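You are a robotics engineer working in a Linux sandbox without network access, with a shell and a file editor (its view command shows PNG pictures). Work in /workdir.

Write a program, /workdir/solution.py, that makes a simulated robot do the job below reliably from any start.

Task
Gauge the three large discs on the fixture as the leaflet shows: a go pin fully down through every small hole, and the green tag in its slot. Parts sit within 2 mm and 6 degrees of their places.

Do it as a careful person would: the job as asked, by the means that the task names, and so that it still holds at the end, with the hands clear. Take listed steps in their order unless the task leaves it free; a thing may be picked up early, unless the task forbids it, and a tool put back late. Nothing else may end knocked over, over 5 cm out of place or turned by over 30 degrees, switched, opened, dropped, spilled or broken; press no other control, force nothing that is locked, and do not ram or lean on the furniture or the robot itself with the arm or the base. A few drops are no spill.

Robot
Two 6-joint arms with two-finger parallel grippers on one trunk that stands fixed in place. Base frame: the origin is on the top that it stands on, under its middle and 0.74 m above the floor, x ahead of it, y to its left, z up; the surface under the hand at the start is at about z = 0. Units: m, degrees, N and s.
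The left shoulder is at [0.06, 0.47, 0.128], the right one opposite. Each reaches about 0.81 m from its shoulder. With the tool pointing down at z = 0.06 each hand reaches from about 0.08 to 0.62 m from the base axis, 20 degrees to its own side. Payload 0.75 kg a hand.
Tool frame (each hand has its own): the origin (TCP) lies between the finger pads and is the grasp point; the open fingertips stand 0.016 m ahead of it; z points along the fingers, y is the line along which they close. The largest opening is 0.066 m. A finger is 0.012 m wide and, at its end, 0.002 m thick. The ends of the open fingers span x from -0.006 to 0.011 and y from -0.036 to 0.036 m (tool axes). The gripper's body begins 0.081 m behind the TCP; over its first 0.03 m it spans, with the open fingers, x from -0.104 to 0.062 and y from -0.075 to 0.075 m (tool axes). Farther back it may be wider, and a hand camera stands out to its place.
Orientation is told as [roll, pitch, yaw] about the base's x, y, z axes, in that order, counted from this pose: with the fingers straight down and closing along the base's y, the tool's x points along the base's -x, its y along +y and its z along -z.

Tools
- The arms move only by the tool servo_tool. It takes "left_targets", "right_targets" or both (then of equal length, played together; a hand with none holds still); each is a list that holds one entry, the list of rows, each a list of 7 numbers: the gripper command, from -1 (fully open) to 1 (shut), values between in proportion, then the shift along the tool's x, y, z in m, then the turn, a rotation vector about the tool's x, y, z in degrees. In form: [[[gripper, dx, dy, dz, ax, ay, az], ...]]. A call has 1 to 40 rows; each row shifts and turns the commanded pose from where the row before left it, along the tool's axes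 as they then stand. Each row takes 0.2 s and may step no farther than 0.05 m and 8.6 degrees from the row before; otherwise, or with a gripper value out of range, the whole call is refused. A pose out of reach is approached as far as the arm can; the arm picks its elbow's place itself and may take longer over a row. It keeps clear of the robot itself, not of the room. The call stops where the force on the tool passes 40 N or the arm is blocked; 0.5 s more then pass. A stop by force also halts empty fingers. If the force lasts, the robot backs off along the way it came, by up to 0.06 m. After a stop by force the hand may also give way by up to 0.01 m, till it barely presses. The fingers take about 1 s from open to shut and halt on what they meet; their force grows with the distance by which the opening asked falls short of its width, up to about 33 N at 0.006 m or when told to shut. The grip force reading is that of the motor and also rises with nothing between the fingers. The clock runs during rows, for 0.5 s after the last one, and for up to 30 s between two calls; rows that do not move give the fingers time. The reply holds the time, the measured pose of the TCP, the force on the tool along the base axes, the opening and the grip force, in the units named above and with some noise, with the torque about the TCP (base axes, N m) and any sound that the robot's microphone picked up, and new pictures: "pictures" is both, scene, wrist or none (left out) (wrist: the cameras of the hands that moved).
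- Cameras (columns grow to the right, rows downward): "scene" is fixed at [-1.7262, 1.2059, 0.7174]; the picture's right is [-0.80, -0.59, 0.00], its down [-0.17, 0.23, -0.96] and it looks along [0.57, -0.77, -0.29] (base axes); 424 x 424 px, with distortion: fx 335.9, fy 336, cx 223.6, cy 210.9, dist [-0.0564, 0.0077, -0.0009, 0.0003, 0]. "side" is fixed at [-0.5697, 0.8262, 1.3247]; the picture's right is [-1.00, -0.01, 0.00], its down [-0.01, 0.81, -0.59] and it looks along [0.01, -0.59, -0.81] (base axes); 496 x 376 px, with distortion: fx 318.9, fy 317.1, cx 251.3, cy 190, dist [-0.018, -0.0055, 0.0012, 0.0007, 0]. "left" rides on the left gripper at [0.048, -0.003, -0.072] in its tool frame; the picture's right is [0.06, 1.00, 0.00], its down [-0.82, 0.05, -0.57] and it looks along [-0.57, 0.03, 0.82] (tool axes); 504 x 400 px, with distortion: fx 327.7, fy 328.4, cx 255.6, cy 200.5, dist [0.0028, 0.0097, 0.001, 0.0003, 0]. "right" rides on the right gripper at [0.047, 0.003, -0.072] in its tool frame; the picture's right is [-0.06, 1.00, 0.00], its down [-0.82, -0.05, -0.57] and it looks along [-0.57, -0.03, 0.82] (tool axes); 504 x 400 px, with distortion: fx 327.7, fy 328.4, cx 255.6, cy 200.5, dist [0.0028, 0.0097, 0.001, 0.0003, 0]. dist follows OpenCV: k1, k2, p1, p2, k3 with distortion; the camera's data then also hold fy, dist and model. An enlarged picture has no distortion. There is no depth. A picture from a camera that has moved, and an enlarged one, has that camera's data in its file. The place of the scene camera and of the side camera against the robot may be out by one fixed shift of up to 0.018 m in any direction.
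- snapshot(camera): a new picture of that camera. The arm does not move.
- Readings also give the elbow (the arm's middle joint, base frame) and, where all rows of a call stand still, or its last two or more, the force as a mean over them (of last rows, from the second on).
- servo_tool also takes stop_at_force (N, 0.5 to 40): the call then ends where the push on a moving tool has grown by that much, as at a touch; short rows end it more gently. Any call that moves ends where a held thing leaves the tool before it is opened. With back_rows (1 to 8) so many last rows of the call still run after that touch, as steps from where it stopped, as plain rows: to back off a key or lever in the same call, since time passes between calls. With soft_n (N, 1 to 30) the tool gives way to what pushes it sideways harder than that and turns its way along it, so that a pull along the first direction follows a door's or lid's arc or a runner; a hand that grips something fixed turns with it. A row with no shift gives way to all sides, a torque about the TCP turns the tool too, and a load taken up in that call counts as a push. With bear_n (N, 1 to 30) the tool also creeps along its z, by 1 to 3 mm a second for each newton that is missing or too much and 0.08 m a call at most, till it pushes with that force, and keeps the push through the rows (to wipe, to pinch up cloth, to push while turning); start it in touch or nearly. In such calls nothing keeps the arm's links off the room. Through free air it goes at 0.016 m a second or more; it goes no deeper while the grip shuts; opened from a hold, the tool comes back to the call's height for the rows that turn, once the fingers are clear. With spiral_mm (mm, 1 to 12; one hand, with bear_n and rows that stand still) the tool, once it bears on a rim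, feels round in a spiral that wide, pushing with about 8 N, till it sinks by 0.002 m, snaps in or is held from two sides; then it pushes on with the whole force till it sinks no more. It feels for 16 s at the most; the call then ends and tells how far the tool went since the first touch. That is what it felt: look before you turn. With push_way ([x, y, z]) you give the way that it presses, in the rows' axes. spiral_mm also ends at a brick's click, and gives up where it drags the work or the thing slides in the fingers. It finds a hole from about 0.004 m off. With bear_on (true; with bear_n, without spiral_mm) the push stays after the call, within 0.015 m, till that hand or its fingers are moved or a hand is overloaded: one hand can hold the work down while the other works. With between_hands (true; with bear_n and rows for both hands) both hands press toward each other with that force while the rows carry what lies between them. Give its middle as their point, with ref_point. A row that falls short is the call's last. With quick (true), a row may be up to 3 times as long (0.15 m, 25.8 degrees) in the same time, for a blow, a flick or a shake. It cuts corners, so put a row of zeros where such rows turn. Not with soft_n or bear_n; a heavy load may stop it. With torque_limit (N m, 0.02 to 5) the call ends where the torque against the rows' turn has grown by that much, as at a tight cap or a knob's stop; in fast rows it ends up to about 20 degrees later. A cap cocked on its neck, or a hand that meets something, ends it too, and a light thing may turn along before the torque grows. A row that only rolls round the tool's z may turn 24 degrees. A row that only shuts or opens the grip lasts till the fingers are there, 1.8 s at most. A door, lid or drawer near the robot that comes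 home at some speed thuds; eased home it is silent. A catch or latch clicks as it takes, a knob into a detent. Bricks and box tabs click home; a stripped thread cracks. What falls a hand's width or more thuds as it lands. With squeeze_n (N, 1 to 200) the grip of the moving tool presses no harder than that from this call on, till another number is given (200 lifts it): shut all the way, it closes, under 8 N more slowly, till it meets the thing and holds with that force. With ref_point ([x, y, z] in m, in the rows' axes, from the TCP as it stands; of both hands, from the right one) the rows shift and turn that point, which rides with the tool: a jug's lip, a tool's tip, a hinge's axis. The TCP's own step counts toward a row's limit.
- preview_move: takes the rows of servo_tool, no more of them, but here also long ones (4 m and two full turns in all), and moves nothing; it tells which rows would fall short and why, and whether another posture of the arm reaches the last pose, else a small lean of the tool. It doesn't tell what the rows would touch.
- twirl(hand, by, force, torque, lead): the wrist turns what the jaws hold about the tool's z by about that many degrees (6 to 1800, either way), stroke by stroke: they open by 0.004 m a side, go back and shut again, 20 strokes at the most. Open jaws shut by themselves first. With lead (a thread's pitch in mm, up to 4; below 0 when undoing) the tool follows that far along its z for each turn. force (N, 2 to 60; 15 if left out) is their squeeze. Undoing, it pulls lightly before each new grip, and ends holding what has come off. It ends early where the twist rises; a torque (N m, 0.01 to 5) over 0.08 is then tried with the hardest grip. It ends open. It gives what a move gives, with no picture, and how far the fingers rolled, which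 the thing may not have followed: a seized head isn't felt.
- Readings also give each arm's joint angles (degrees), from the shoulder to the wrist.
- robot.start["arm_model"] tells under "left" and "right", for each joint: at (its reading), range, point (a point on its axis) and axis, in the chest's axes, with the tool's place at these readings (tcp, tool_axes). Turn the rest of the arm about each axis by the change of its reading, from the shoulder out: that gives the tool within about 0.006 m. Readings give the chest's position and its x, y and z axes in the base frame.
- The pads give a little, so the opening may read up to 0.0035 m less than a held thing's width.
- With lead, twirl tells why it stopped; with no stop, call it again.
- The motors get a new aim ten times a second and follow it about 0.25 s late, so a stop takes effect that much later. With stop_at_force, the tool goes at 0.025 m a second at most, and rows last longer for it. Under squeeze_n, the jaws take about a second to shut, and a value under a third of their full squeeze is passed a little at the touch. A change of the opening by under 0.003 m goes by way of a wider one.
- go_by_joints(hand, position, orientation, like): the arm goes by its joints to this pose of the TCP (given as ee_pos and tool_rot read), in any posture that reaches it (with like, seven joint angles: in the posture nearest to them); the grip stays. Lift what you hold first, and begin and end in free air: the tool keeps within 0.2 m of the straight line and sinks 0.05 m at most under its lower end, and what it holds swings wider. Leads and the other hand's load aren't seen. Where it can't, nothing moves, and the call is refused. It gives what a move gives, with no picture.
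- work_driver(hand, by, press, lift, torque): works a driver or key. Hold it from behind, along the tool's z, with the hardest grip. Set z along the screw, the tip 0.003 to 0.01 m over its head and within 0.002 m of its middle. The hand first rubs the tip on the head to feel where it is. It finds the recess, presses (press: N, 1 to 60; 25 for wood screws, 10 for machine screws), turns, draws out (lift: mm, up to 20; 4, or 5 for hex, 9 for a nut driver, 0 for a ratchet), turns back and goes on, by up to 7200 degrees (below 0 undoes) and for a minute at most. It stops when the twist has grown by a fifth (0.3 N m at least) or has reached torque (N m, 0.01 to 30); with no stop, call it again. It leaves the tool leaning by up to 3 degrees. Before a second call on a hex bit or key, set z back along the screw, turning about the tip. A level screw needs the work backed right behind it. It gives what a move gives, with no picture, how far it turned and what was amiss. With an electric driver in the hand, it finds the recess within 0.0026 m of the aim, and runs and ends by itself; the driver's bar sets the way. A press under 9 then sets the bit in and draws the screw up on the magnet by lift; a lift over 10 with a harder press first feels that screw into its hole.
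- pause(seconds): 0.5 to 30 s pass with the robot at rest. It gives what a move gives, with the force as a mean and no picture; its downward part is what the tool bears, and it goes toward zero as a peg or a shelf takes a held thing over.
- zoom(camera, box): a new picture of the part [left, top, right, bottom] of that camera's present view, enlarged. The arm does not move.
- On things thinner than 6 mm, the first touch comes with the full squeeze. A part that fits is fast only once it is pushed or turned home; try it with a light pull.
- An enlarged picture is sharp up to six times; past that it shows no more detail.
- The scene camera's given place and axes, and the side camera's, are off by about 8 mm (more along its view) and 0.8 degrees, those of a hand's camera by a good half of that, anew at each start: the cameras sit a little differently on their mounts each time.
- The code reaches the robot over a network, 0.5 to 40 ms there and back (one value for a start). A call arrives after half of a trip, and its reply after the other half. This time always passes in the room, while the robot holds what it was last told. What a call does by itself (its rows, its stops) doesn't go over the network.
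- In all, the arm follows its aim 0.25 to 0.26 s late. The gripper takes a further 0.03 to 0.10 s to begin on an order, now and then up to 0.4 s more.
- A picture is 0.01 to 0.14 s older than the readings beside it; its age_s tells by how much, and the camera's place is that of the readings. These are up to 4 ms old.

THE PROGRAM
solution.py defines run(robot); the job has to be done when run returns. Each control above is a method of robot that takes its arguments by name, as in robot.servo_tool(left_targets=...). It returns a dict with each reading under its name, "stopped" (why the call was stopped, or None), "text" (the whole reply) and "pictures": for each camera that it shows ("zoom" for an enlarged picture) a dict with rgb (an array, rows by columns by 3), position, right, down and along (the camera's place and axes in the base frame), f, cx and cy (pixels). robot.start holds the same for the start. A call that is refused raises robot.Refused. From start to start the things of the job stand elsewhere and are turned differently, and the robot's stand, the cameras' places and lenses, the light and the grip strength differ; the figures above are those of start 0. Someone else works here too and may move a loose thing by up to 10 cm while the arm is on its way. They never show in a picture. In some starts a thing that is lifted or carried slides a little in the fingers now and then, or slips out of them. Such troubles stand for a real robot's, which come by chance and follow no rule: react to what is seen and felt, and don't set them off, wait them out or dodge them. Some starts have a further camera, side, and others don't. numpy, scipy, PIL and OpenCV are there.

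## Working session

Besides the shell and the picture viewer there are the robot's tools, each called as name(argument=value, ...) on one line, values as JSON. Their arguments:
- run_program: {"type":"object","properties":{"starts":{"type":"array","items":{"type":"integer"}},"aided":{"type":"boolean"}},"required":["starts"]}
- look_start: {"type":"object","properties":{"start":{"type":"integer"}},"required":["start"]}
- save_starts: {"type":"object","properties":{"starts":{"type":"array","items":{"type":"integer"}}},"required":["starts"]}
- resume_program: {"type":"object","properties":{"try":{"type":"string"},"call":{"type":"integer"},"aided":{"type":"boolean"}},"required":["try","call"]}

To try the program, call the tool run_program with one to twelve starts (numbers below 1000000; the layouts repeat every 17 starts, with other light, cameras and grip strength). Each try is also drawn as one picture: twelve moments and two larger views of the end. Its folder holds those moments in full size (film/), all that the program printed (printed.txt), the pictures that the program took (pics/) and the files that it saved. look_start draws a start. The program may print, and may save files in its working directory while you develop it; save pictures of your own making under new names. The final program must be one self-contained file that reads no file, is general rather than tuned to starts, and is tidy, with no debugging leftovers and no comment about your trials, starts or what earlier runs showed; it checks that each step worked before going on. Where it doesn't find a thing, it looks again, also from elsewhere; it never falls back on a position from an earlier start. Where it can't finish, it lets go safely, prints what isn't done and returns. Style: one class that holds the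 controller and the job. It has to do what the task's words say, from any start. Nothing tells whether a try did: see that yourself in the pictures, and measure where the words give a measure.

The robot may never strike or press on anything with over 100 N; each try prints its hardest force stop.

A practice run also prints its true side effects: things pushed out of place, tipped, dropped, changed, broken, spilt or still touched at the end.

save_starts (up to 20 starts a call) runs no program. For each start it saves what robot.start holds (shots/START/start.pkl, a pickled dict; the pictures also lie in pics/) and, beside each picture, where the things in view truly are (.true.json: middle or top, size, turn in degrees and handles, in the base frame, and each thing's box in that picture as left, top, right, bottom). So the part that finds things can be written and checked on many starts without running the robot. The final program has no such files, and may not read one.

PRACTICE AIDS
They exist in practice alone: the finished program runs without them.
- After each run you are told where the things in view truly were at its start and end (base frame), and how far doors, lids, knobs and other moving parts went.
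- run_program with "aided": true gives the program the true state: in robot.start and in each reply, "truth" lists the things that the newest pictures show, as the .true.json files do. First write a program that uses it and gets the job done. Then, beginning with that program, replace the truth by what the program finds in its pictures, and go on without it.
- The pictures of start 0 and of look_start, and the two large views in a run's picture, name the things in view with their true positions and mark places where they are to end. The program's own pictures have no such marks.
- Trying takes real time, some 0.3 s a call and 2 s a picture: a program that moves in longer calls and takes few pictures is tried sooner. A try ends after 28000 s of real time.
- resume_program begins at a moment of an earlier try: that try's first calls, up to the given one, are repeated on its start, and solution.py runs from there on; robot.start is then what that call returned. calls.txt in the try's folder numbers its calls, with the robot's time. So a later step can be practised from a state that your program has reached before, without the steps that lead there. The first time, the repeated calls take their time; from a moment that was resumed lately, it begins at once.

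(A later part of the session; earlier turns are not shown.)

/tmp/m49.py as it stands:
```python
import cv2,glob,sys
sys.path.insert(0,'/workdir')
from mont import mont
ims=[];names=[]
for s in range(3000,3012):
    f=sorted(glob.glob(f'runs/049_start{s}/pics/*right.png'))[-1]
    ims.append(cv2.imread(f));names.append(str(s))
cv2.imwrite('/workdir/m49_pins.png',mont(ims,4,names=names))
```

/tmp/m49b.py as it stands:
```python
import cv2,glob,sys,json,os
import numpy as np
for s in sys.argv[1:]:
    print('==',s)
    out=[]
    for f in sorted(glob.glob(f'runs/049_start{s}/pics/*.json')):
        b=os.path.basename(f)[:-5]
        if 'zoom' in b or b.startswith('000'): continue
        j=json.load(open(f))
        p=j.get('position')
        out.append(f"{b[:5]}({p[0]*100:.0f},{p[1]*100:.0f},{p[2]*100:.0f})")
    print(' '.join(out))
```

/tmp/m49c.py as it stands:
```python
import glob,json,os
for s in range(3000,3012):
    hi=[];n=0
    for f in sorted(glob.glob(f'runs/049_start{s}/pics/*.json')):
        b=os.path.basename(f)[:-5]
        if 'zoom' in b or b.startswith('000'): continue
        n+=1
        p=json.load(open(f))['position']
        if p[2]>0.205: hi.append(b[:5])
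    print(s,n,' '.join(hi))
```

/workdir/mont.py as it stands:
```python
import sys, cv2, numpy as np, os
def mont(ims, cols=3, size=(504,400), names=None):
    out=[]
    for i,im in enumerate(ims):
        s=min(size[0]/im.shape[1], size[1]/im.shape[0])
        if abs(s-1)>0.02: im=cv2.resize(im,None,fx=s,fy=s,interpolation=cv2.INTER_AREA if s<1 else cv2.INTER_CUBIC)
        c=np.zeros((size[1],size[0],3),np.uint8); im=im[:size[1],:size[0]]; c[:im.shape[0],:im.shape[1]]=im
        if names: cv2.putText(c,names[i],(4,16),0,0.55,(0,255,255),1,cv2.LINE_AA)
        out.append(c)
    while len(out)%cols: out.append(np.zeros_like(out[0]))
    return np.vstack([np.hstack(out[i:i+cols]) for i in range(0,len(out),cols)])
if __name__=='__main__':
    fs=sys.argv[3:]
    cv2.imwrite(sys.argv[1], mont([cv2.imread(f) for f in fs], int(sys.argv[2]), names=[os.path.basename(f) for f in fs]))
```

View /workdir/m49_pins.png

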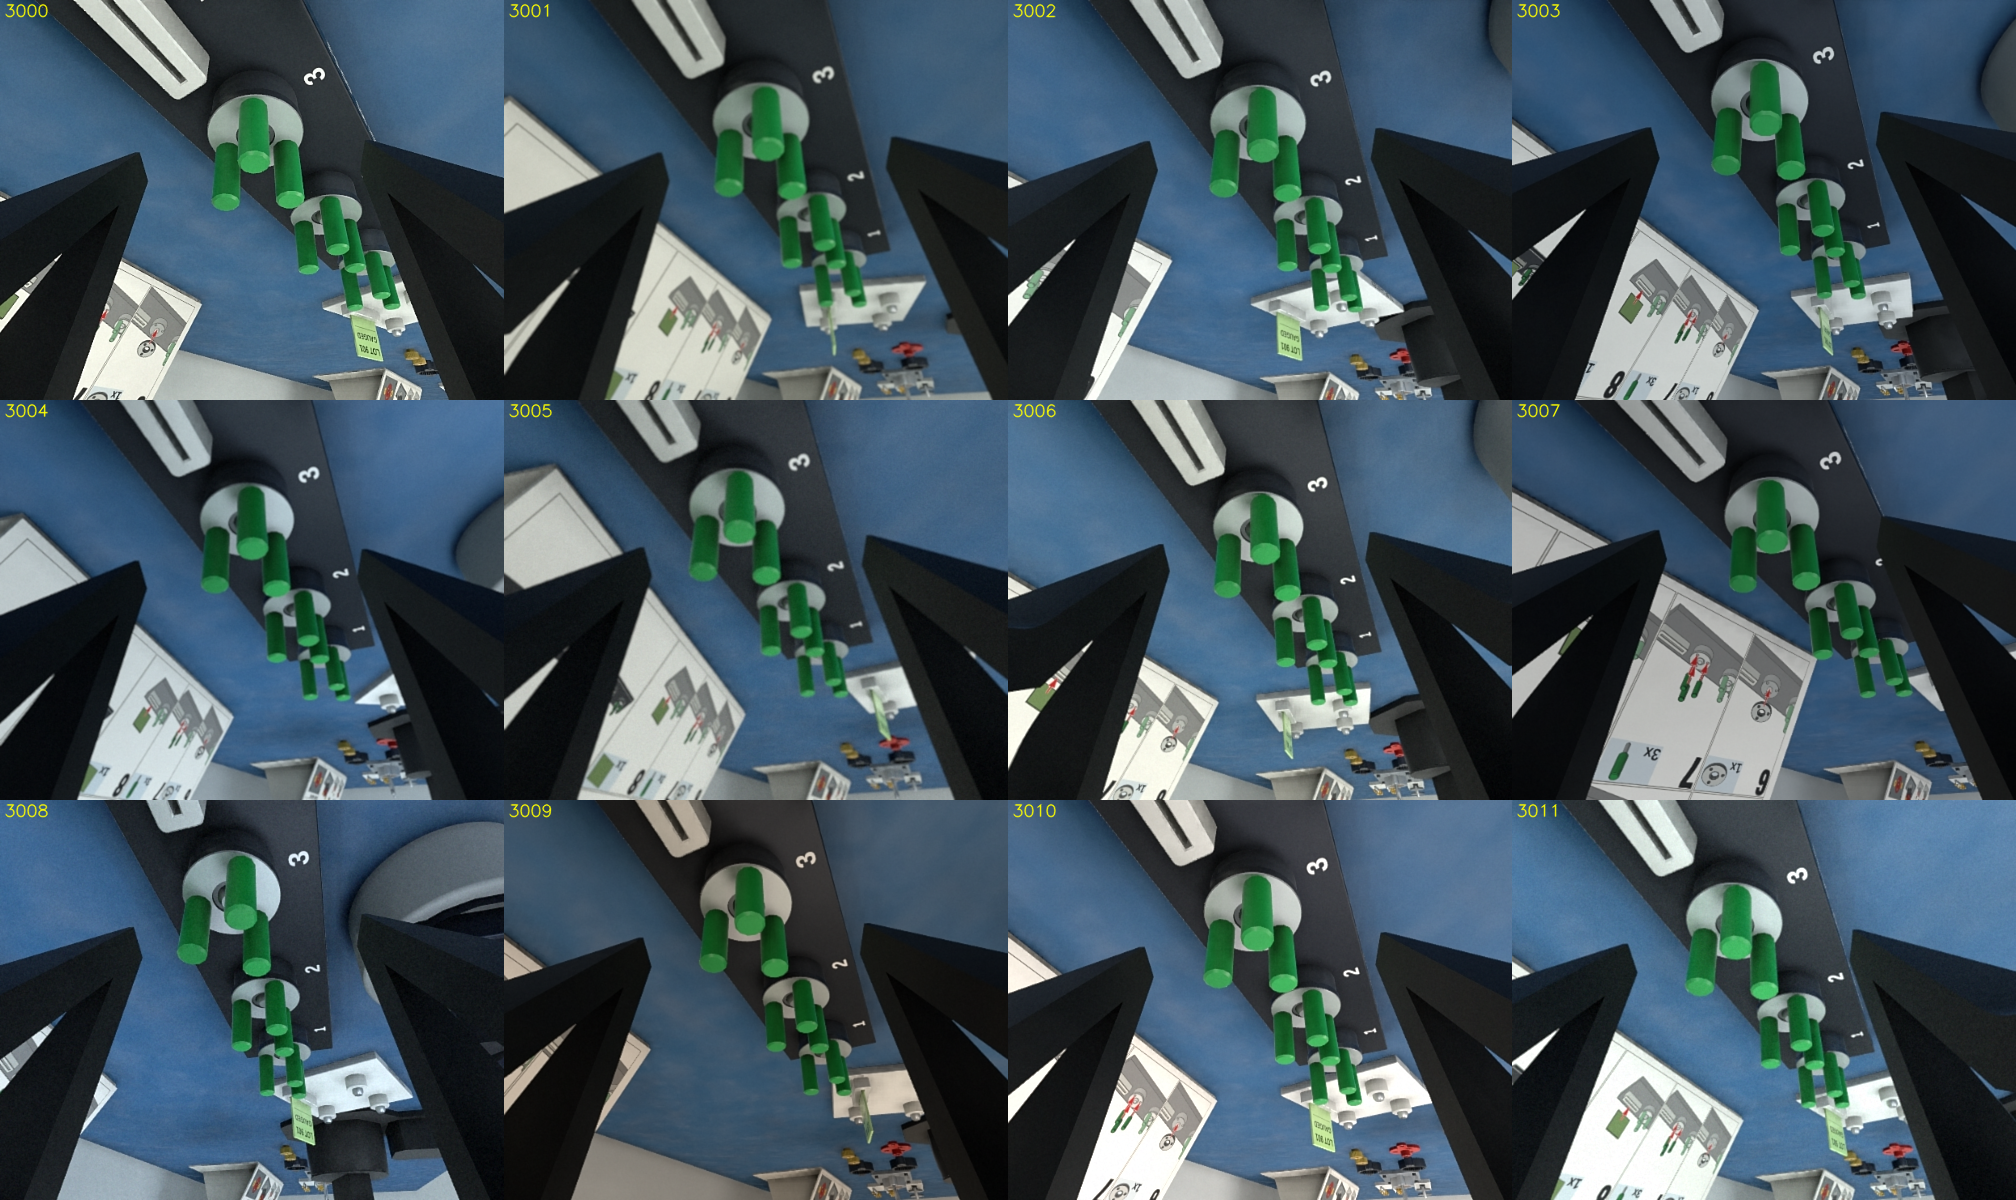

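run_program(starts=[3012,3013,3014,3015,3016,3017,3018,3019,3020,3021,3022,3023])

```text
start 3012: the program ran to its end; ended at 661 s after 541 calls; force stops 0; side effects: none; picture: runs/050_start3012/film.png
truly, at the start (base frame, m): gauged tag middle [0.259, 0.24, 0.041], turned -84.0 degrees; large flange disc middle [0.177, 0.311, 0.027], turned -32.0 degrees; large flange disc middle [0.185, 0.231, 0.027], turned 31.0 degrees; go pin middle [0.331, -0.281, 0.03], turned -99.0 degrees; go pin middle [0.326, -0.316, 0.03], turned -99.0 degrees; go pin middle [0.321, -0.352, 0.03], turned -99.0 degrees; large flange disc middle [0.252, 0.318, 0.027], turned -76.0 degrees; go pin middle [0.367, -0.286, 0.03], turned -99.0 degrees; go pin middle [0.362, -0.322, 0.03], turned -99.0 degrees; go pin middle [0.356, -0.357, 0.03], turned -99.0 degrees; leaflet middle [0.489, 0.081, 0.133], turned -80.0 degrees; pin rack middle [0.326, -0.316, 0.009], turned -99.0 degrees; gauge fixture middle [0.258, -0.01, 0.02], turned -90.0 degrees; disc stand middle [0.216, 0.274, 0.016], turned -84.0 degrees
truly, at the end (base frame, m): gauged tag middle [0.268, -0.123, 0.048], turned -90.0 degrees; large flange disc middle [0.258, 0.02, 0.035], turned 0.0 degrees; large flange disc middle [0.258, -0.06, 0.035], turned 0.0 degrees; go pin middle [0.25, -0.046, 0.044], turned -19.0 degrees; large flange disc middle [0.258, 0.1, 0.035], turned -120.0 degrees; go pin middle [0.25, -0.073, 0.044], turned -39.0 degrees; go pin middle [0.274, -0.06, 0.044], turned -61.0 degrees; go pin middle [0.25, 0.006, 0.044], turned -69.0 degrees; disc stand middle [0.216, 0.274, 0.016], turned -84.0 degrees; pin rack middle [0.327, -0.316, 0.009], turned -99.0 degrees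; gearbox cover middle [0.233, 0.635, 0.008], turned -86.0 degrees; ring gear middle [0.228, 0.78, 0.009], turned -84.0 degrees; gauge fixture middle [0.258, -0.01, 0.02], turned -90.0 degrees; leaflet middle [0.489, 0.081, 0.133], turned -80.0 degrees; ring gear middle [0.328, 0.78, 0.009], turned -98.0 degrees
Done: three discs, nine pins and the tag are seated.

start 3013: the program ran to its end; ended at 606 s after 495 calls; force stops 0; side effects: none; picture: runs/050_start3013/film.png
truly, at the start (base frame, m): gauged tag middle [0.251, 0.26, 0.041], turned -94.0 degrees; large flange disc middle [0.181, 0.344, 0.027], turned -42.0 degrees; large flange disc middle [0.176, 0.264, 0.027], turned 21.0 degrees; large flange disc middle [0.256, 0.338, 0.027], turned -86.0 degrees; leaflet middle [0.495, 0.11, 0.133], turned -97.0 degrees; gauge fixture middle [0.308, 0.04, 0.02], turned -90.0 degrees; pin rack middle [0.183, -0.244, 0.009], turned -125.0 degrees; disc stand middle [0.213, 0.301, 0.016], turned -94.0 degrees
truly, at the end (base frame, m): gauged tag middle [0.318, -0.072, 0.048], turned -90.0 degrees; large flange disc middle [0.308, 0.07, 0.035], turned -120.0 degrees; go pin middle [0.3, -0.023, 0.044], turned -151.0 degrees; go pin middle [0.3, 0.057, 0.044], turned -91.0 degrees; large flange disc middle [0.308, -0.01, 0.035], turned 0.0 degrees; go pin middle [0.324, -0.01, 0.044], turned -110.0 degrees; large flange disc middle [0.308, 0.15, 0.035], turned -120.0 degrees; go pin middle [0.3, 0.004, 0.044], turned -130.0 degrees; disc stand middle [0.213, 0.301, 0.016], turned -94.0 degrees; pin rack middle [0.186, -0.243, 0.009], turned -123.0 degrees; gearbox cover middle [0.283, 0.685, 0.008], turned -86.0 degrees;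 thumb nut middle [0.378, 0.655, 0.008], turned -90.0 degrees; thumb nut middle [0.378, 0.72, 0.008], turned -90.0 degrees; leaflet middle [0.495, 0.11, 0.133], turned -97.0 degrees; gauge fixture middle [0.308, 0.04, 0.02], turned -90.0 degrees
Done: three discs, nine pins and the tag are seated.

start 3014: the program ran to its end; ended at 635 s after 519 calls; force stops 0; side effects: none; picture: runs/050_start3014/film.png
truly, at the start (base frame, m): large flange disc middle [0.21, 0.328, 0.027], turned -31.0 degrees; go pin middle [0.303, -0.257, 0.03], turned -99.0 degrees; go pin middle [0.297, -0.292, 0.03], turned -99.0 degrees; go pin middle [0.291, -0.328, 0.03], turned -99.0 degrees; large flange disc middle [0.219, 0.248, 0.027], turned 32.0 degrees; go pin middle [0.338, -0.263, 0.03], turned -99.0 degrees; go pin middle [0.333, -0.298, 0.03], turned -99.0 degrees; go pin middle [0.327, -0.334, 0.03], turned -99.0 degrees; large flange disc middle [0.284, 0.337, 0.027], turned -75.0 degrees; go pin middle [0.374, -0.268, 0.03], turned -99.0 degrees; go pin middle [0.368, -0.304, 0.03], turned -99.0 degrees; go pin middle [0.362, -0.339, 0.03], turned -99.0 degrees; gauge fixture middle [0.308, -0.01, 0.02], turned -90.0 degrees; leaflet middle [0.566, 0.0, 0.133], turned -99.0 degrees; disc stand middle [0.249, 0.292, 0.016], turned -83.0 degrees; pin rack middle [0.333, -0.298, 0.009], turned -99.0 degrees
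truly, at the end (base frame, m): gauged tag middle [0.318, -0.123, 0.048], turned -90.0 degrees; large flange disc middle [0.308, 0.02, 0.035], turned -121.0 degrees; large flange disc middle [0.308, -0.06, 0.035], turned 0.0 degrees; go pin middle [0.3, -0.046, 0.044], turned -20.0 degrees; go pin middle [0.3, -0.074, 0.044], turned -60.0 degrees; go pin middle [0.324, -0.06, 0.044], turned -60.0 degrees; go pin middle [0.3, 0.007, 0.044], turned -69.0 degrees; disc stand middle [0.249, 0.292, 0.016], turned -83.0 degrees; pin rack middle [0.335, -0.297, 0.009], turned -100.0 degrees; gearbox cover middle [0.283, 0.635, 0.008], turned -86.0 degrees; thumb nut middle [0.378, 0.605, 0.008], turned -90.0 degrees; thumb nut middle [0.378, 0.67, 0.008], turned -90.0 degrees; ring gear middle [0.278, 0.78, 0.009], turned -84.0 degrees; gauge fixture middle [0.308, -0.01, 0.02], turned -90.0 degrees
Done: three discs, nine pins and the tag are seated.

start 3015: the program ran to its end; ended at 698 s after 534 calls; force stops 0; side effects: none; picture: runs/050_start3015/film.png
truly, at the start (base frame, m): gauged tag middle [0.106, 0.255, 0.041], turned -72.0 degrees; large flange disc middle [0.011, 0.306, 0.027], turned -20.0 degrees; large flange disc middle [0.035, 0.23, 0.027], turned 43.0 degrees; large flange disc middle [0.083, 0.329, 0.027], turned -64.0 degrees; gearbox cover middle [0.133, 0.635, 0.008], turned -86.0 degrees; pin rack middle [0.12, -0.28, 0.009], turned -101.0 degrees; ring gear middle [0.228, 0.78, 0.009], turned -98.0 degrees; leaflet middle [0.347, 0.072, 0.133], turned -92.0 degrees
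truly, at the end (base frame, m): gauged tag middle [0.168, -0.123, 0.048], turned -90.0 degrees; large flange disc middle [0.158, 0.02, 0.035], turned 0.0 degrees; go pin middle [0.174, -0.06, 0.044], turned -70.0 degrees; large flange disc middle [0.158, -0.06, 0.035], turned 0.0 degrees; go pin middle [0.15, -0.046, 0.044], turned -18.0 degrees; large flange disc middle [0.158, 0.1, 0.035], turned -120.0 degrees; go pin middle [0.15, -0.074, 0.044], turned -61.0 degrees; go pin middle [0.15, 0.007, 0.044], turned -151.0 degrees; pin rack middle [0.121, -0.282, 0.009], turned -102.0 degrees; disc stand middle [0.057, 0.279, 0.016], turned -72.0 degrees; gearbox cover middle [0.133, 0.635, 0.008], turned -86.0 degrees; leaflet middle [0.347, 0.072, 0.133], turned -92.0 degrees; ring gear middle [0.228, 0.78, 0.009], turned -98.0 degrees; ring gear middle [0.128, 0.78, 0.009], turned -84.0 degrees; gauge fixture middle [0.158, -0.01, 0.02], turned -90.0 degrees
Done: three discs, nine pins and the tag are seated.

start 3016: the program ran to its end; ended at 740 s after 604 calls; force stops 0; side effects: none; picture: runs/050_start3016/film.png
truly, at the start (base frame, m): gauged tag middle [0.328, 0.313, 0.041], turned -114.0 degrees; large flange disc middle [0.36, 0.384, 0.027], turned -106.0 degrees; go pin middle [0.305, -0.202, 0.03], turned -103.0 degrees; go pin middle [0.297, -0.237, 0.03], turned -103.0 degrees; go pin middle [0.289, -0.272, 0.03], turned -103.0 degrees; pin rack middle [0.262, -0.229, 0.009], turned -103.0 degrees; gauge fixture middle [0.258, 0.04, 0.02], turned -90.0 degrees; leaflet middle [0.531, 0.092, 0.133], turned -94.0 degrees; disc stand middle [0.307, 0.364, 0.016], turned -114.0 degrees
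truly, at the end (base frame, m): gauged tag middle [0.268, -0.073, 0.048], turned -90.0 degrees; large flange disc middle [0.258, 0.07, 0.035], turned -120.0 degrees; go pin middle [0.25, 0.004, 0.044], turned -30.0 degrees; large flange disc middle [0.258, -0.01, 0.035], turned 0.0 degrees; go pin middle [0.274, -0.01, 0.044], turned -10.0 degrees; go pin middle [0.274, 0.07, 0.044], turned -19.0 degrees; large flange disc middle [0.258, 0.15, 0.035], turned -119.0 degrees; go pin middle [0.25, -0.023, 0.044], turned -70.0 degrees; go pin middle [0.25, 0.056, 0.044], turned -98.0 degrees; disc stand middle [0.307, 0.364, 0.016], turned -114.0 degrees; pin rack middle [0.263, -0.227, 0.009], turned -104.0 degrees; gearbox cover middle [0.233, 0.685, 0.008], turned -86.0 degrees; gauge fixture middle [0.258, 0.04, 0.02], turned -90.0 degrees; leaflet middle [0.531, 0.092, 0.133], turned -94.0 degrees
Done: three discs, nine pins and the tag are seated.

start 3017: the program ran to its end; ended at 649 s after 530 calls; force stops 0; side effects: none; picture: runs/050_start3017/film.png
truly, at the start (base frame, m): gauged tag middle [0.37, 0.332, 0.041], turned -73.0 degrees; large flange disc middle [0.276, 0.386, 0.027], turned -21.0 degrees; large flange disc middle [0.299, 0.309, 0.027], turned 42.0 degrees; large flange disc middle [0.347, 0.407, 0.027], turned -65.0 degrees; gauge fixture middle [0.308, 0.04, 0.02], turned -90.0 degrees; pin rack middle [0.24, -0.276, 0.009], turned -119.0 degrees; disc stand middle [0.321, 0.357, 0.016], turned -73.0 degrees; leaflet middle [0.607, -0.007, 0.133], turned -97.0 degrees
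truly, at the end (base frame, m): gauged tag middle [0.318, -0.073, 0.048], turned -90.0 degrees; large flange disc middle [0.308, 0.07, 0.035], turned -120.0 degrees; go pin middle [0.3, 0.004, 0.044], turned -49.0 degrees; large flange disc middle [0.308, -0.01, 0.035], turned 0.0 degrees; go pin middle [0.324, -0.01, 0.044], turned -30.0 degrees; large flange disc middle [0.308, 0.15, 0.035], turned -120.0 degrees; go pin middle [0.3, -0.023, 0.044], turned -121.0 degrees; go pin middle [0.3, 0.057, 0.044], turned -120.0 degrees; pin rack middle [0.239, -0.277, 0.009], turned -119.0 degrees; disc stand middle [0.321, 0.357, 0.016], turned -73.0 degrees; gauge fixture middle [0.308, 0.04, 0.02], turned -90.0 degrees
Done: three discs, nine pins and the tag are seated.

start 3018: the program ran to its end; ended at 651 s after 530 calls; force stops 0; side effects: none; picture: runs/050_start3018/film.png
truly, at the start (base frame, m): gauged tag middle [0.307, 0.261, 0.041], turned -104.0 degrees; large flange disc middle [0.252, 0.355, 0.027], turned -52.0 degrees; large flange disc middle [0.233, 0.277, 0.027], turned 11.0 degrees; go pin middle [0.229, -0.29, 0.03], turned -68.0 degrees; go pin middle [0.243, -0.323, 0.03], turned -68.0 degrees; go pin middle [0.256, -0.357, 0.03], turned -68.0 degrees; large flange disc middle [0.325, 0.337, 0.027], turned -96.0 degrees; go pin middle [0.262, -0.276, 0.03], turned -68.0 degrees; go pin middle [0.276, -0.31, 0.03], turned -68.0 degrees; go pin middle [0.29, -0.343, 0.03], turned -68.0 degrees; leaflet middle [0.489, 0.099, 0.133], turned -93.0 degrees; gauge fixture middle [0.258, -0.01, 0.02], turned -90.0 degrees; pin rack middle [0.243, -0.323, 0.009], turned -68.0 degrees; disc stand middle [0.277,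 0.308, 0.016], turned -104.0 degrees
truly, at the end (base frame, m): gauged tag middle [0.268, -0.122, 0.048], turned -90.0 degrees; large flange disc middle [0.258, 0.02, 0.035], turned -120.0 degrees; go pin middle [0.274, 0.1, 0.044], turned 82.0 degrees; go pin middle [0.25, 0.114, 0.044], turned -79.0 degrees; large flange disc middle [0.258, -0.06, 0.035], turned 0.0 degrees; go pin middle [0.274, 0.02, 0.044], turned -22.0 degrees; go pin middle [0.25, 0.034, 0.044], turned -33.0 degrees; large flange disc middle [0.258, 0.1, 0.035], turned -120.0 degrees; go pin middle [0.25, -0.073, 0.044], turned -69.0 degrees; go pin middle [0.274, -0.06, 0.044], turned -30.0 degrees; go pin middle [0.25, -0.046, 0.044], turned -47.0 degrees; pin rack middle [0.244, -0.323, 0.009], turned -67.0 degrees; disc stand middle [0.277, 0.308, 0.016], turned -104.0 degrees; thumb nut middle [0.328, 0.605, 0.008], turned -90.0 degrees; gearbox cover middle [0.233, 0.635, 0.008], turned -86.0 degrees; thumb nut middle [0.328, 0.67, 0.008], turned -90.0 degrees
Done: three discs, nine pins and the tag are seated.

start 3019: the program ran to its end; ended at 631 s after 504 calls; force stops 0; side effects: none; picture: runs/050_start3019/film.png
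truly, at the start (base frame, m): gauged tag middle [0.251, 0.298, 0.041], turned -75.0 degrees; large flange disc middle [0.159, 0.355, 0.027], turned -23.0 degrees; large flange disc middle [0.179, 0.277, 0.027], turned 40.0 degrees; large flange disc middle [0.232, 0.374, 0.027], turned -67.0 degrees; leaflet middle [0.447, -0.054, 0.133], turned -80.0 degrees; gauge fixture middle [0.158, 0.04, 0.02], turned -90.0 degrees; disc stand middle [0.203, 0.325, 0.016], turned -75.0 degrees; pin rack middle [0.091, -0.257, 0.009], turned -106.0 degrees
truly, at the end (base frame, m): gauged tag middle [0.168, -0.073, 0.048], turned -90.0 degrees; large flange disc middle [0.158, 0.07, 0.035], turned 0.0 degrees; go pin middle [0.15, -0.024, 0.044], turned -95.0 degrees; go pin middle [0.15, 0.056, 0.044], turned -79.0 degrees; large flange disc middle [0.158, -0.01, 0.035], turned 0.0 degrees; go pin middle [0.174, -0.01, 0.044], turned -101.0 degrees; go pin middle [0.174, 0.07, 0.044], turned -149.0 degrees; large flange disc middle [0.158, 0.15, 0.035], turned -119.0 degrees; go pin middle [0.15, 0.004, 0.044], turned -120.0 degrees; disc stand middle [0.203, 0.325, 0.016], turned -75.0 degrees; pin rack middle [0.092, -0.257, 0.009], turned -105.0 degrees; gearbox cover middle [0.133, 0.685, 0.008], turned -86.0 degrees; thumb nut middle [0.228, 0.72, 0.008], turned -90.0 degrees; gauge fixture middle [0.158, 0.04, 0.02], turned -90.0 degrees; leaflet middle [0.447, -0.054, 0.133], turned -80.0 degrees
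Done: three discs, nine pins and the tag are seated.

start 3020: the program ran to its end; ended at 719 s after 540 calls; force stops 0; side effects: none; picture: runs/050_start3020/film.png
truly, at the start (base frame, m): gauged tag middle [0.217, 0.283, 0.041], turned -92.0 degrees; large flange disc middle [0.144, 0.363, 0.027], turned -40.0 degrees; large flange disc middle [0.142, 0.283, 0.027], turned 23.0 degrees; large flange disc middle [0.219, 0.361, 0.027], turned -84.0 degrees; leaflet middle [0.404, 0.073, 0.133], turned -91.0 degrees; gauge fixture middle [0.158, -0.01, 0.02], turned -90.0 degrees; disc stand middle [0.178, 0.322, 0.016], turned -92.0 degrees; pin rack middle [0.062, -0.271, 0.009], turned -91.0 degrees
truly, at the end (base frame, m): gauged tag middle [0.168, -0.123, 0.048], turned -90.0 degrees; large flange disc middle [0.158, 0.02, 0.035], turned -120.0 degrees; go pin middle [0.174, -0.06, 0.044], turned -81.0 degrees; large flange disc middle [0.158, -0.06, 0.035], turned 0.0 degrees; go pin middle [0.15, -0.046, 0.044], turned -20.0 degrees; large flange disc middle [0.158, 0.1, 0.035], turned -120.0 degrees; go pin middle [0.15, -0.073, 0.044], turned -66.0 degrees; go pin middle [0.15, 0.007, 0.044], turned -169.0 degrees; disc stand middle [0.178, 0.321, 0.016], turned -92.0 degrees; pin rack middle [0.063, -0.269, 0.009], turned -91.0 degrees; gearbox cover middle [0.133, 0.635, 0.008], turned -86.0 degrees; leaflet middle [0.404, 0.073, 0.133], turned -91.0 degrees; ring gear middle [0.228, 0.78, 0.009], turned -98.0 degrees; ring gear middle [0.128, 0.78, 0.009], turned -84.0 degrees; gauge fixture middle [0.158, -0.01, 0.02], turned -90.0 degrees
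Done: three discs, nine pins and the tag are seated.

start 3021: the program ran to its end; ended at 715 s after 566 calls; force stops 0; side effects: none; picture: runs/050_start3021/film.png
truly, at the start (base frame, m): gauged tag middle [0.074, 0.2, 0.041], turned -123.0 degrees; large flange disc middle [0.053, 0.306, 0.027], turned -71.0 degrees; large flange disc middle [0.01, 0.239, 0.027], turned -8.0 degrees; large flange disc middle [0.116, 0.266, 0.027], turned -115.0 degrees; thumb nut middle [0.228, 0.555, 0.008], turned -90.0 degrees; thumb nut middle [0.228, 0.62, 0.008], turned -90.0 degrees; gearbox cover middle [0.133, 0.585, 0.008], turned -86.0 degrees; ring gear middle [0.228, 0.73, 0.009], turned -98.0 degrees; pin rack middle [0.128, -0.314, 0.009], turned -82.0 degrees; ring gear middle [0.128, 0.73, 0.009], turned -84.0 degrees; leaflet middle [0.414, 0.053, 0.133], turned -99.0 degrees; disc stand middle [0.061, 0.254, 0.016], turned -123.0 degrees
truly, at the end (base frame, m): gauged tag middle [0.168, -0.172, 0.048], turned -90.0 degrees; large flange disc middle [0.158, -0.03, 0.035], turned -120.0 degrees; go pin middle [0.15, -0.043, 0.044], turned -70.0 degrees; large flange disc middle [0.158, -0.11, 0.035], turned 0.0 degrees; go pin middle [0.174, -0.11, 0.044], turned 20.0 degrees; large flange disc middle [0.158, 0.05, 0.035], turned -120.0 degrees; go pin middle [0.15, -0.123, 0.044], turned -121.0 degrees; go pin middle [0.15, -0.096, 0.044], turned -41.0 degrees; pin rack middle [0.129, -0.312, 0.009], turned -81.0 degrees; thumb nut middle [0.228, 0.555, 0.008], turned -90.0 degrees; gearbox cover middle [0.133, 0.585, 0.008], turned -86.0 degrees; thumb nut middle [0.228, 0.62, 0.008], turned -90.0 degrees; disc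 stand middle [0.061, 0.253, 0.016], turned -123.0 degrees; ring gear middle [0.228, 0.73, 0.009], turned -98.0 degrees; ring gear middle [0.128, 0.73, 0.009], turned -84.0 degrees; gauge fixture middle [0.158, -0.06, 0.02], turned -90.0 degrees
Done: three discs, nine pins and the tag are seated.

start 3022: the program ran to its end; ended at 690 s after 554 calls; force stops 0; side effects: none; picture: runs/050_start3022/film.png
truly, at the start (base frame, m): gauged tag middle [0.23, 0.218, 0.041], turned -84.0 degrees; large flange disc middle [0.147, 0.287, 0.027], turned -32.0 degrees; go pin middle [0.246, -0.394, 0.03], turned -94.0 degrees; large flange disc middle [0.156, 0.208, 0.027], turned 31.0 degrees; go pin middle [0.282, -0.397, 0.03], turned -94.0 degrees; large flange disc middle [0.222, 0.295, 0.027], turned -76.0 degrees; go pin middle [0.318, -0.399, 0.03], turned -94.0 degrees; leaflet middle [0.478, 0.038, 0.133], turned -102.0 degrees; gauge fixture middle [0.258, -0.06, 0.02], turned -90.0 degrees; pin rack middle [0.285, -0.361, 0.009], turned -94.0 degrees; disc stand middle [0.187, 0.251, 0.016], turned -84.0 degrees
truly, at the end (base frame, m): gauged tag middle [0.268, -0.172, 0.048], turned -90.0 degrees; large flange disc middle [0.258, -0.03, 0.035], turned 0.0 degrees; large flange disc middle [0.258, -0.11, 0.035], turned 0.0 degrees; go pin middle [0.25, -0.096, 0.044], turned 1.0 degrees; large flange disc middle [0.258, 0.05, 0.035], turned -120.0 degrees; go pin middle [0.25, -0.123, 0.044], turned -28.0 degrees; go pin middle [0.274, -0.11, 0.044], turned -41.0 degrees; go pin middle [0.25, -0.043, 0.044], turned -80.0 degrees; pin rack middle [0.286, -0.361, 0.009], turned -95.0 degrees; disc stand middle [0.187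, 0.251, 0.016], turned -84.0 degrees; gearbox cover middle [0.233, 0.585, 0.008], turned -86.0 degrees; thumb nut middle [0.328, 0.555, 0.008], turned -90.0 degrees; thumb nut middle [0.328, 0.62, 0.008], turned -90.0 degrees; ring gear middle [0.228, 0.73, 0.009], turned -84.0 degrees; ring gear middle [0.328, 0.73, 0.009], turned -98.0 degrees; gauge fixture middle [0.258, -0.06, 0.02], turned -90.0 degrees
Done: three discs, nine pins and the tag are seated.

start 3023: the program ran to its end; ended at 650 s after 524 calls; force stops 0; side effects: none; picture: runs/050_start3023/film.png
truly, at the start (base frame, m): gauged tag middle [0.256, 0.317, 0.041], turned -99.0 degrees; go pin middle [0.3, -0.219, 0.03], turned -95.0 degrees; go pin middle [0.297, -0.254, 0.03], turned -95.0 degrees; go pin middle [0.293, -0.29, 0.03], turned -95.0 degrees; leaflet middle [0.437, 0.062, 0.133], turned -88.0 degrees; pin rack middle [0.261, -0.251, 0.009], turned -95.0 degrees; gauge fixture middle [0.158, 0.04, 0.02], turned -90.0 degrees; disc stand middle [0.222, 0.36, 0.016], turned -99.0 degrees
truly, at the end (base frame, m): gauged tag middle [0.167, -0.073, 0.048], turned -90.0 degrees; large flange disc middle [0.158, 0.07, 0.035], turned -120.0 degrees; go pin middle [0.15, 0.057, 0.044], turned -50.0 degrees; large flange disc middle [0.158, -0.01, 0.035], turned 0.0 degrees; go pin middle [0.174, -0.01, 0.044], turned 1.0 degrees; go pin middle [0.174, 0.07, 0.044], turned 1.0 degrees; go pin middle [0.15, -0.024, 0.044], turned -99.0 degrees; go pin middle [0.15, 0.004, 0.044], turned -68.0 degrees; disc stand middle [0.221, 0.36, 0.016], turned -99.0 degrees; pin rack middle [0.262, -0.251, 0.009], turned -95.0 degrees; gearbox cover middle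 [0.133, 0.685, 0.008], turned -86.0 degrees; gauge fixture middle [0.158, 0.04, 0.02], turned -90.0 degrees; leaflet middle [0.437, 0.062, 0.133], turned -88.0 degrees
Done: three discs, nine pins and the tag are seated.
```

```bash
cd /workdir && sed -i 's/range(3000,3012)/range(3012,3024)/; s/049_/050_/; s/m49_pins/m50_pins/' /tmp/m49.py /tmp/m49c.py /tmp/m49b.py && python /tmp/m49.py && python /tmp/m49c.py; python /tmp/m49b.py 3016 3020 3021; cmp solution.py final_4.py && cmp solution.py runs/050_start3023/solution.py && echo same; grep -n "open(\|truth\|imwrite\|np.load\|pickle" solution.py
```

```text
3012 90 002_l 006_r 009_r 011_r 014_r 018_l 020_l
3013 89 002_l 006_r 009_r 011_r 014_r 016_r 020_l 023_l
3014 92 002_l 006_r 009_r 011_r 014_r 016_r 020_l 023_l 025_l
3015 94 002_l 006_r 009_r 012_r 015_r 019_l 022_l 024_l 383_l 386_l
3016 103 002_l 006_r 009_r 011_r 014_r 016_r 020_l 023_l 025_l 650_l
3017 94 002_l 006_r 009_r 011_r 014_r 016_r 020_l 023_l 025_l
3018 91 002_l 006_r 009_r 011_r 014_r 018_l 020_l 023_l
3019 89 002_l 006_r 009_r 011_r 014_r 016_r 020_l 023_l 547_l
3020 99 002_l 006_r 009_r 011_r 014_r 016_r 020_l 023_l 365_l 368_l 390_l 393_l
3021 99 002_l 006_r 009_r 011_r 014_r 017_r 021_l 023_l 026_l
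3022 92 002_l 006_r 009_r 011_r 014_r 016_r 020_l 023_l 025_l
3023 90 002_l 006_r 009_r 011_r 014_r 016_r 020_l 023_l 025_l 569_l
== 3016
002_l(18,43,27) 006_r(18,-43,27) 009_r(17,-10,31) 011_r(20,-9,30) 014_r(16,-33,32) 016_r(22,-27,32) 020_l(20,15,31) 023_l(17,32,33) 025_l(24,39,32) 028_l(30,36,17) 030_l(32,44,17) 035_l(33,43,12) 041_l(33,43,10) 046_l(22,22,16) 052_l(24,20,12) 067_l(23,21,14) 072_r(11,-27,15) 075_r(14,-27,11) 083_r(14,-26,8) 088_r(22,3,15) 095_r(24,8,11) 115_r(22,3,14) 122_l(21,22,17) 125_l(23,20,13) 131_l(23,20,11) 135_l(22,23,16) 140_l(23,20,12) 150_l(23,21,14) 155_r(23,3,15) 158_r(24,8,11) 180_r(23,6,13) 183_r(14,-28,13) 185_r(17,-27,11) 192_r(17,-27,7) 197_r(27,0,14) 202_r(27,6,10) 223_r(27,1,13) 228_r(27,6,10) 252_r(27,4,12) 254_r(12,-25,14) 256_r(15,-24,11) 262_r(15,-24,8) 267_r(20,1,15) 271_r(22,6,11) 288_r(22,4,12) 292_l(23,40,17) 294_l(23,42,17) 298_l(24,42,12) 303_l(24,42,10) 308_l(22,14,16) 313_l(24,11,12) 327_l(23,12,14) 331_r(26,-37,16) 333_r(27,-34,13) 340_r(27,-34,9) 345_r(25,-3,16) 348_r(25,1,13) 369_r(25,-0,14) 371_r(17,-25,16) 373_r(19,-25,13) 380_r(19,-25,9) 385_r(29,-4,16) 390_r(28,-1,12) 403_r(29,-4,15) 408_r(29,-0,13) 426_r(29,-2,14) 429_r(26,-32,16) 431_r(27,-30,13) 438_r(27,-30,10) 442_r(21,-4,17) 445_r(23,-1,14) 465_r(22,-2,15) 468_l(19,33,17) 470_l(23,40,17) 475_l(23,39,12) 480_l(23,39,10) 484_l(22,7,16) 488_l(24,4,12) 502_l(23,5,13) 506_r(15,-23,16) 509_r(17,-22,13) 516_r(17,-22,9) 520_r(27,-11,16) 524_r(26,-7,13) 540_r(27,-9,15) 542_r(18,-22,15) 544_r(20,-21,13) 551_r(20,-21,9) 556_r(31,-12,17) 559_r(30,-8,13) 574_r(30,-9,14) 576_r(23,-24,16) 578_r(24,-23,13) 585_r(24,-23,10) 589_r(20,-11,17) 593_r(22,-9,13) 609_r(21,-10,15) 612_l(36,42,17) 614_l(36,39,14) 621_l(36,39,11) 626_l(26,6,17) 630_l(26,1,13) 650_l(16,-1,21)
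== 3020
002_l(17,43,27) 006_r(18,-43,27) 009_r(16,-11,31) 011_r(14,-14,30) 014_r(13,-36,32) 016_r(7,-36,32) 020_l(13,11,31) 023_l(15,32,33) 025_l(20,41,17) 028_l(17,40,17) 030_l(18,39,13) 036_l(18,39,10) 041_l(14,16,16) 047_l(14,14,12) 063_l(14,15,14) 068_r(-1,-29,15) 073_r(1,-29,12) 080_r(1,-29,9) 086_r(17,-1,16) 090_r(17,3,12) 111_r(17,1,13) 114_r(5,-39,17) 117_r(5,-37,14) 124_r(5,-37,11) 129_r(19,1,18) 134_r(19,4,15) 151_r(19,3,16) 153_r(9,-38,18) 156_r(9,-37,14) 163_r(9,-37,11) 168_r(13,0,18) 171_r(14,3,14) 193_r(13,2,16) 197_l(11,39,18) 199_l(11,39,18) 201_l(12,38,13) 208_l(12,38,11) 212_l(17,5,17) 216_l(17,4,13) 229_l(17,4,14) 234_r(14,-33,17) 236_r(13,-32,13) 243_r(13,-32,10) 247_r(17,-8,17) 253_r(17,-4,14) 269_r(16,-5,15) 271_r(5,-35,18) 273_r(5,-34,14) 279_r(5,-34,11) 284_r(20,-7,18) 287_r(20,-4,15) 307_r(20,-5,16) 309_r(17,-34,16) 311_r(16,-33,13) 319_r(15,-33,10) 323_r(11,-9,17) 327_r(13,-6,13) 346_r(11,-7,15) 349_l(11,33,17) 352_l(11,33,17) 354_l(11,32,12) 359_l(12,32,10) 365_l(12,25,31) 368_l(13,17,23) 371_l(12,24,15) 375_l(12,23,10) 383_l(13,23,8) 390_l(12,19,30) 393_l(12,16,23) 396_l(11,23,15) 401_l(11,22,10) 410_l(11,22,8) 415_l(15,1,16) 422_l(15,-1,13) 434_l(15,-0,14) 438_r(0,-28,16) 441_r(2,-27,13) 447_r(2,-27,10) 452_r(17,-16,17) 455_r(17,-12,14) 472_r(17,-14,16) 474_r(5,-32,17) 476_r(5,-31,14) 483_r(5,-30,11) 487_r(20,-16,18) 490_r(20,-13,14) 507_r(20,-14,16) 509_r(6,-30,16) 511_r(7,-29,13) 519_r(7,-29,10) 523_r(12,-18,17) 527_r(13,-15,13) 544_r(13,-16,16) 548_l(22,39,18) 550_l(21,37,15) 557_l(22,37,11) 561_l(16,-0,17) 565_l(16,-4,13) 586_l(5,-4,20)
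== 3021
002_l(18,43,27) 006_r(18,-43,27) 009_r(17,-10,30) 011_r(13,-15,30) 014_r(15,-33,32) 017_r(10,-37,32) 021_l(13,8,29) 023_l(16,32,32) 026_l(5,29,32) 028_l(13,32,17) 031_l(11,32,17) 036_l(11,30,12) 041_l(11,31,10) 046_l(15,12,16) 052_l(15,9,12) 073_l(15,10,14) 078_r(8,-39,20) 080_r(9,-38,16) 089_r(9,-38,13) 094_r(19,4,20) 103_r(18,4,16) 121_r(19,4,19) 127_l(14,12,17) 129_l(15,10,13) 134_l(15,10,11) 139_l(14,12,15) 142_l(14,9,12) 159_l(14,11,14) 163_r(19,4,20) 168_r(18,4,17) 185_r(18,4,19) 187_r(10,-40,19) 189_r(11,-39,16) 197_r(11,-39,12) 201_r(20,-2,20) 205_r(19,-0,16) 229_r(19,-1,17) 232_r(8,-39,18) 234_r(8,-38,15) 241_r(8,-37,12) 245_r(13,-4,19) 249_r(13,-2,15) 269_r(13,-3,17) 272_l(6,36,17) 275_l(3,36,17) 278_l(4,34,12) 283_l(3,34,10) 287_l(18,3,16) 293_l(17,0,12) 310_l(17,1,14) 314_r(13,-40,19) 316_r(14,-39,15) 323_r(14,-39,12) 328_r(14,-10,19) 332_r(14,-7,15) 349_r(14,-8,18) 351_r(10,-38,18) 353_r(11,-37,15) 360_r(11,-37,11) 364_r(20,-12,19) 370_r(20,-9,15) 387_r(20,-10,17) 390_r(4,-36,17) 393_r(6,-34,14) 399_r(6,-34,11) 403_r(12,-14,18) 407_r(13,-11,14) 427_r(12,-12,16) 431_l(5,31,16) 433_l(0,32,16) 436_l(0,30,11) 441_l(0,30,9) 445_l(13,-1,14) 450_l(14,-5,11) 461_l(14,-3,12) 465_r(14,-38,18) 467_r(14,-36,15) 474_r(14,-36,11) 479_r(18,-18,18) 482_r(17,-16,15) 499_r(17,-16,17) 501_r(4,-29,17) 504_r(6,-29,13) 511_r(6,-29,10) 515_r(21,-21,18) 518_r(20,-18,14) 537_r(20,-19,16) 539_r(19,-36,17) 541_r(18,-34,14) 548_r(18,-34,10) 552_r(11,-23,17) 555_r(13,-19,14) 576_r(12,-20,16) 579_l(14,30,16) 581_l(12,28,13) 588_l(12,28,9) 592_l(16,-3,15) 595_l(16,-8,12) 612_l(4,-8,17)
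same
```

View /workdir/m50_pins.png

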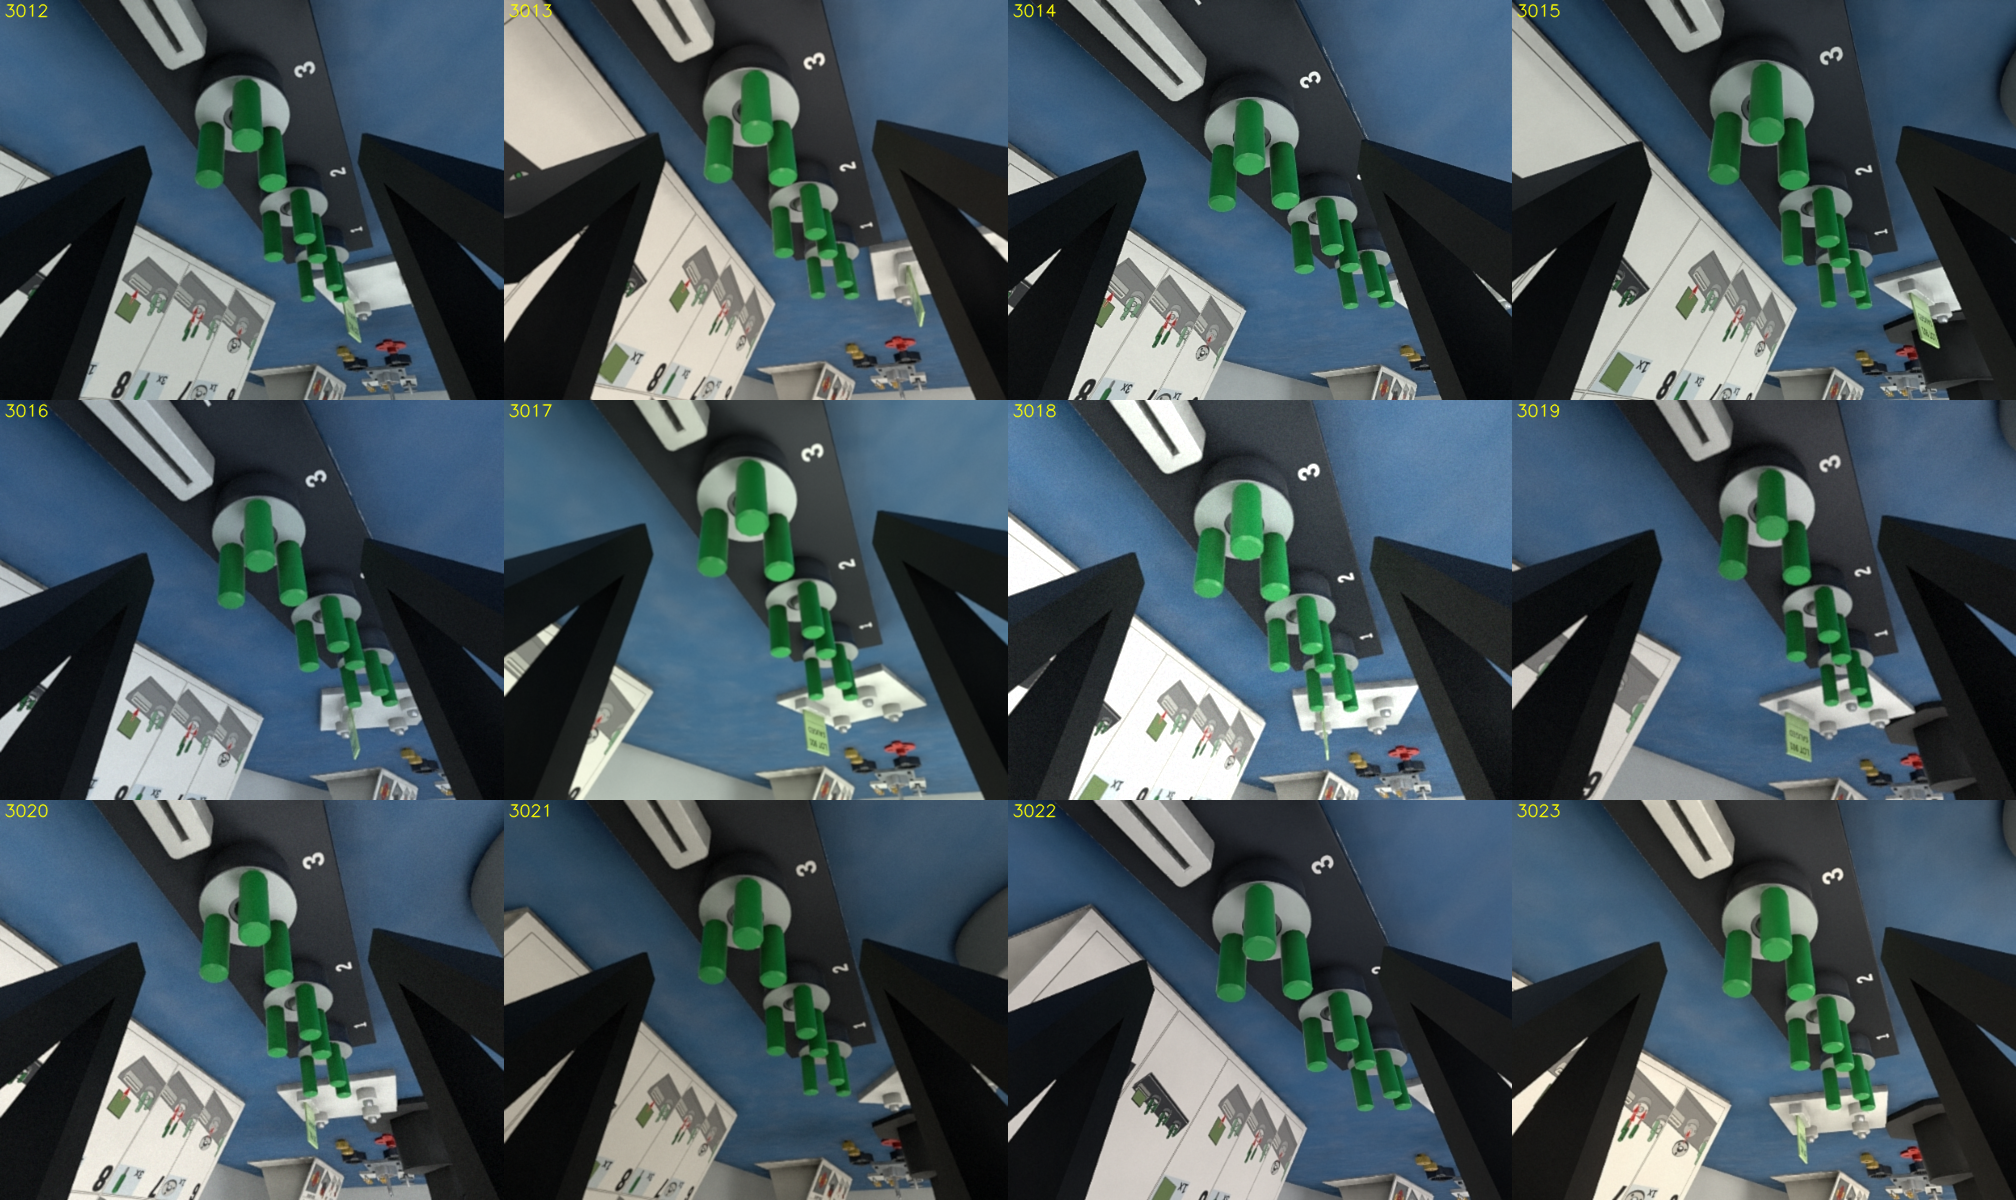

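```bash
cd /workdir && A=runs/050_start3015/pics; B=runs/050_start3020/pics; C=runs/050_start3016/pics; D=runs/050_start3021/pics; E=runs/049_start3002/pics; python mont.py m50_ev.png 4 $A/383_left.png $A/387_zoom.png $B/359_left.png $B/369_zoom.png $B/383_left.png $B/394_zoom.png $B/415_left.png $C/096_zoom.png $C/116_zoom.png $D/104_zoom.png $D/122_zoom.png $E/113_zoom.png; cat > /tmp/seq.py <<'E'
import glob,os,itertools
for d in sorted(glob.glob('runs/049_*')+glob.glob('runs/050_*')):
    h=[os.path.basename(f)[4] for f in sorted(glob.glob(d+'/pics/*.json')) if 'zoom' not in f and not os.path.basename(f).startswith('000')]
    print(d[-4:],' '.join(f'{k}{len(list(g))}' for k,g in itertools.groupby(h)))
E
python /tmp/seq.py
```

```text
3000 l1 r5 l10 r18 l7 r18 l7 r18 l10
3001 l1 r4 l10 r18 l7 r18 l7 r18 l6
3002 l1 r5 l9 r6 l6 r15 l7 r18 l7 r18 l6
3003 l1 r5 l9 r18 l7 r18 l7 r18 l6
3004 l1 r5 l10 r18 l7 r20 l7 r18 l8
3005 l1 r5 l10 r18 l7 r18 l7 r24 l8
3006 l1 r5 l10 r18 l7 r18 l7 r18 l6
3007 l1 r5 l9 r18 l7 r18 l7 r18 l6
3008 l1 r5 l10 r20 l7 r18 l7 r18 l26
3009 l1 r5 l10 r18 l7 r18 l7 r20 l6
3010 l1 r4 l10 r18 l7 r18 l7 r18 l6
3011 l1 r4 l10 r18 l7 r18 l7 r18 l8
3012 l1 r4 l9 r18 l9 r18 l7 r18 l6
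3013 l1 r5 l9 r18 l7 r18 l7 r18 l6
3014 l1 r5 l10 r18 l7 r18 l7 r18 l8
3015 l1 r4 l10 r18 l7 r18 l12 r18 l6
3016 l1 r5 l10 r6 l6 r17 l7 r20 l7 r18 l6
3017 l1 r5 l10 r18 l7 r18 l7 r18 l10
3018 l1 r4 l10 r18 l7 r18 l7 r18 l8
3019 l1 r5 l9 r18 l7 r18 l7 r18 l6
3020 l1 r5 l9 r18 l7 r18 l17 r18 l6
3021 l1 r5 l10 r6 l6 r15 l7 r18 l7 r18 l6
3022 l1 r5 l10 r18 l7 r18 l7 r18 l8
3023 l1 r5 l10 r18 l7 r18 l7 r18 l6
```

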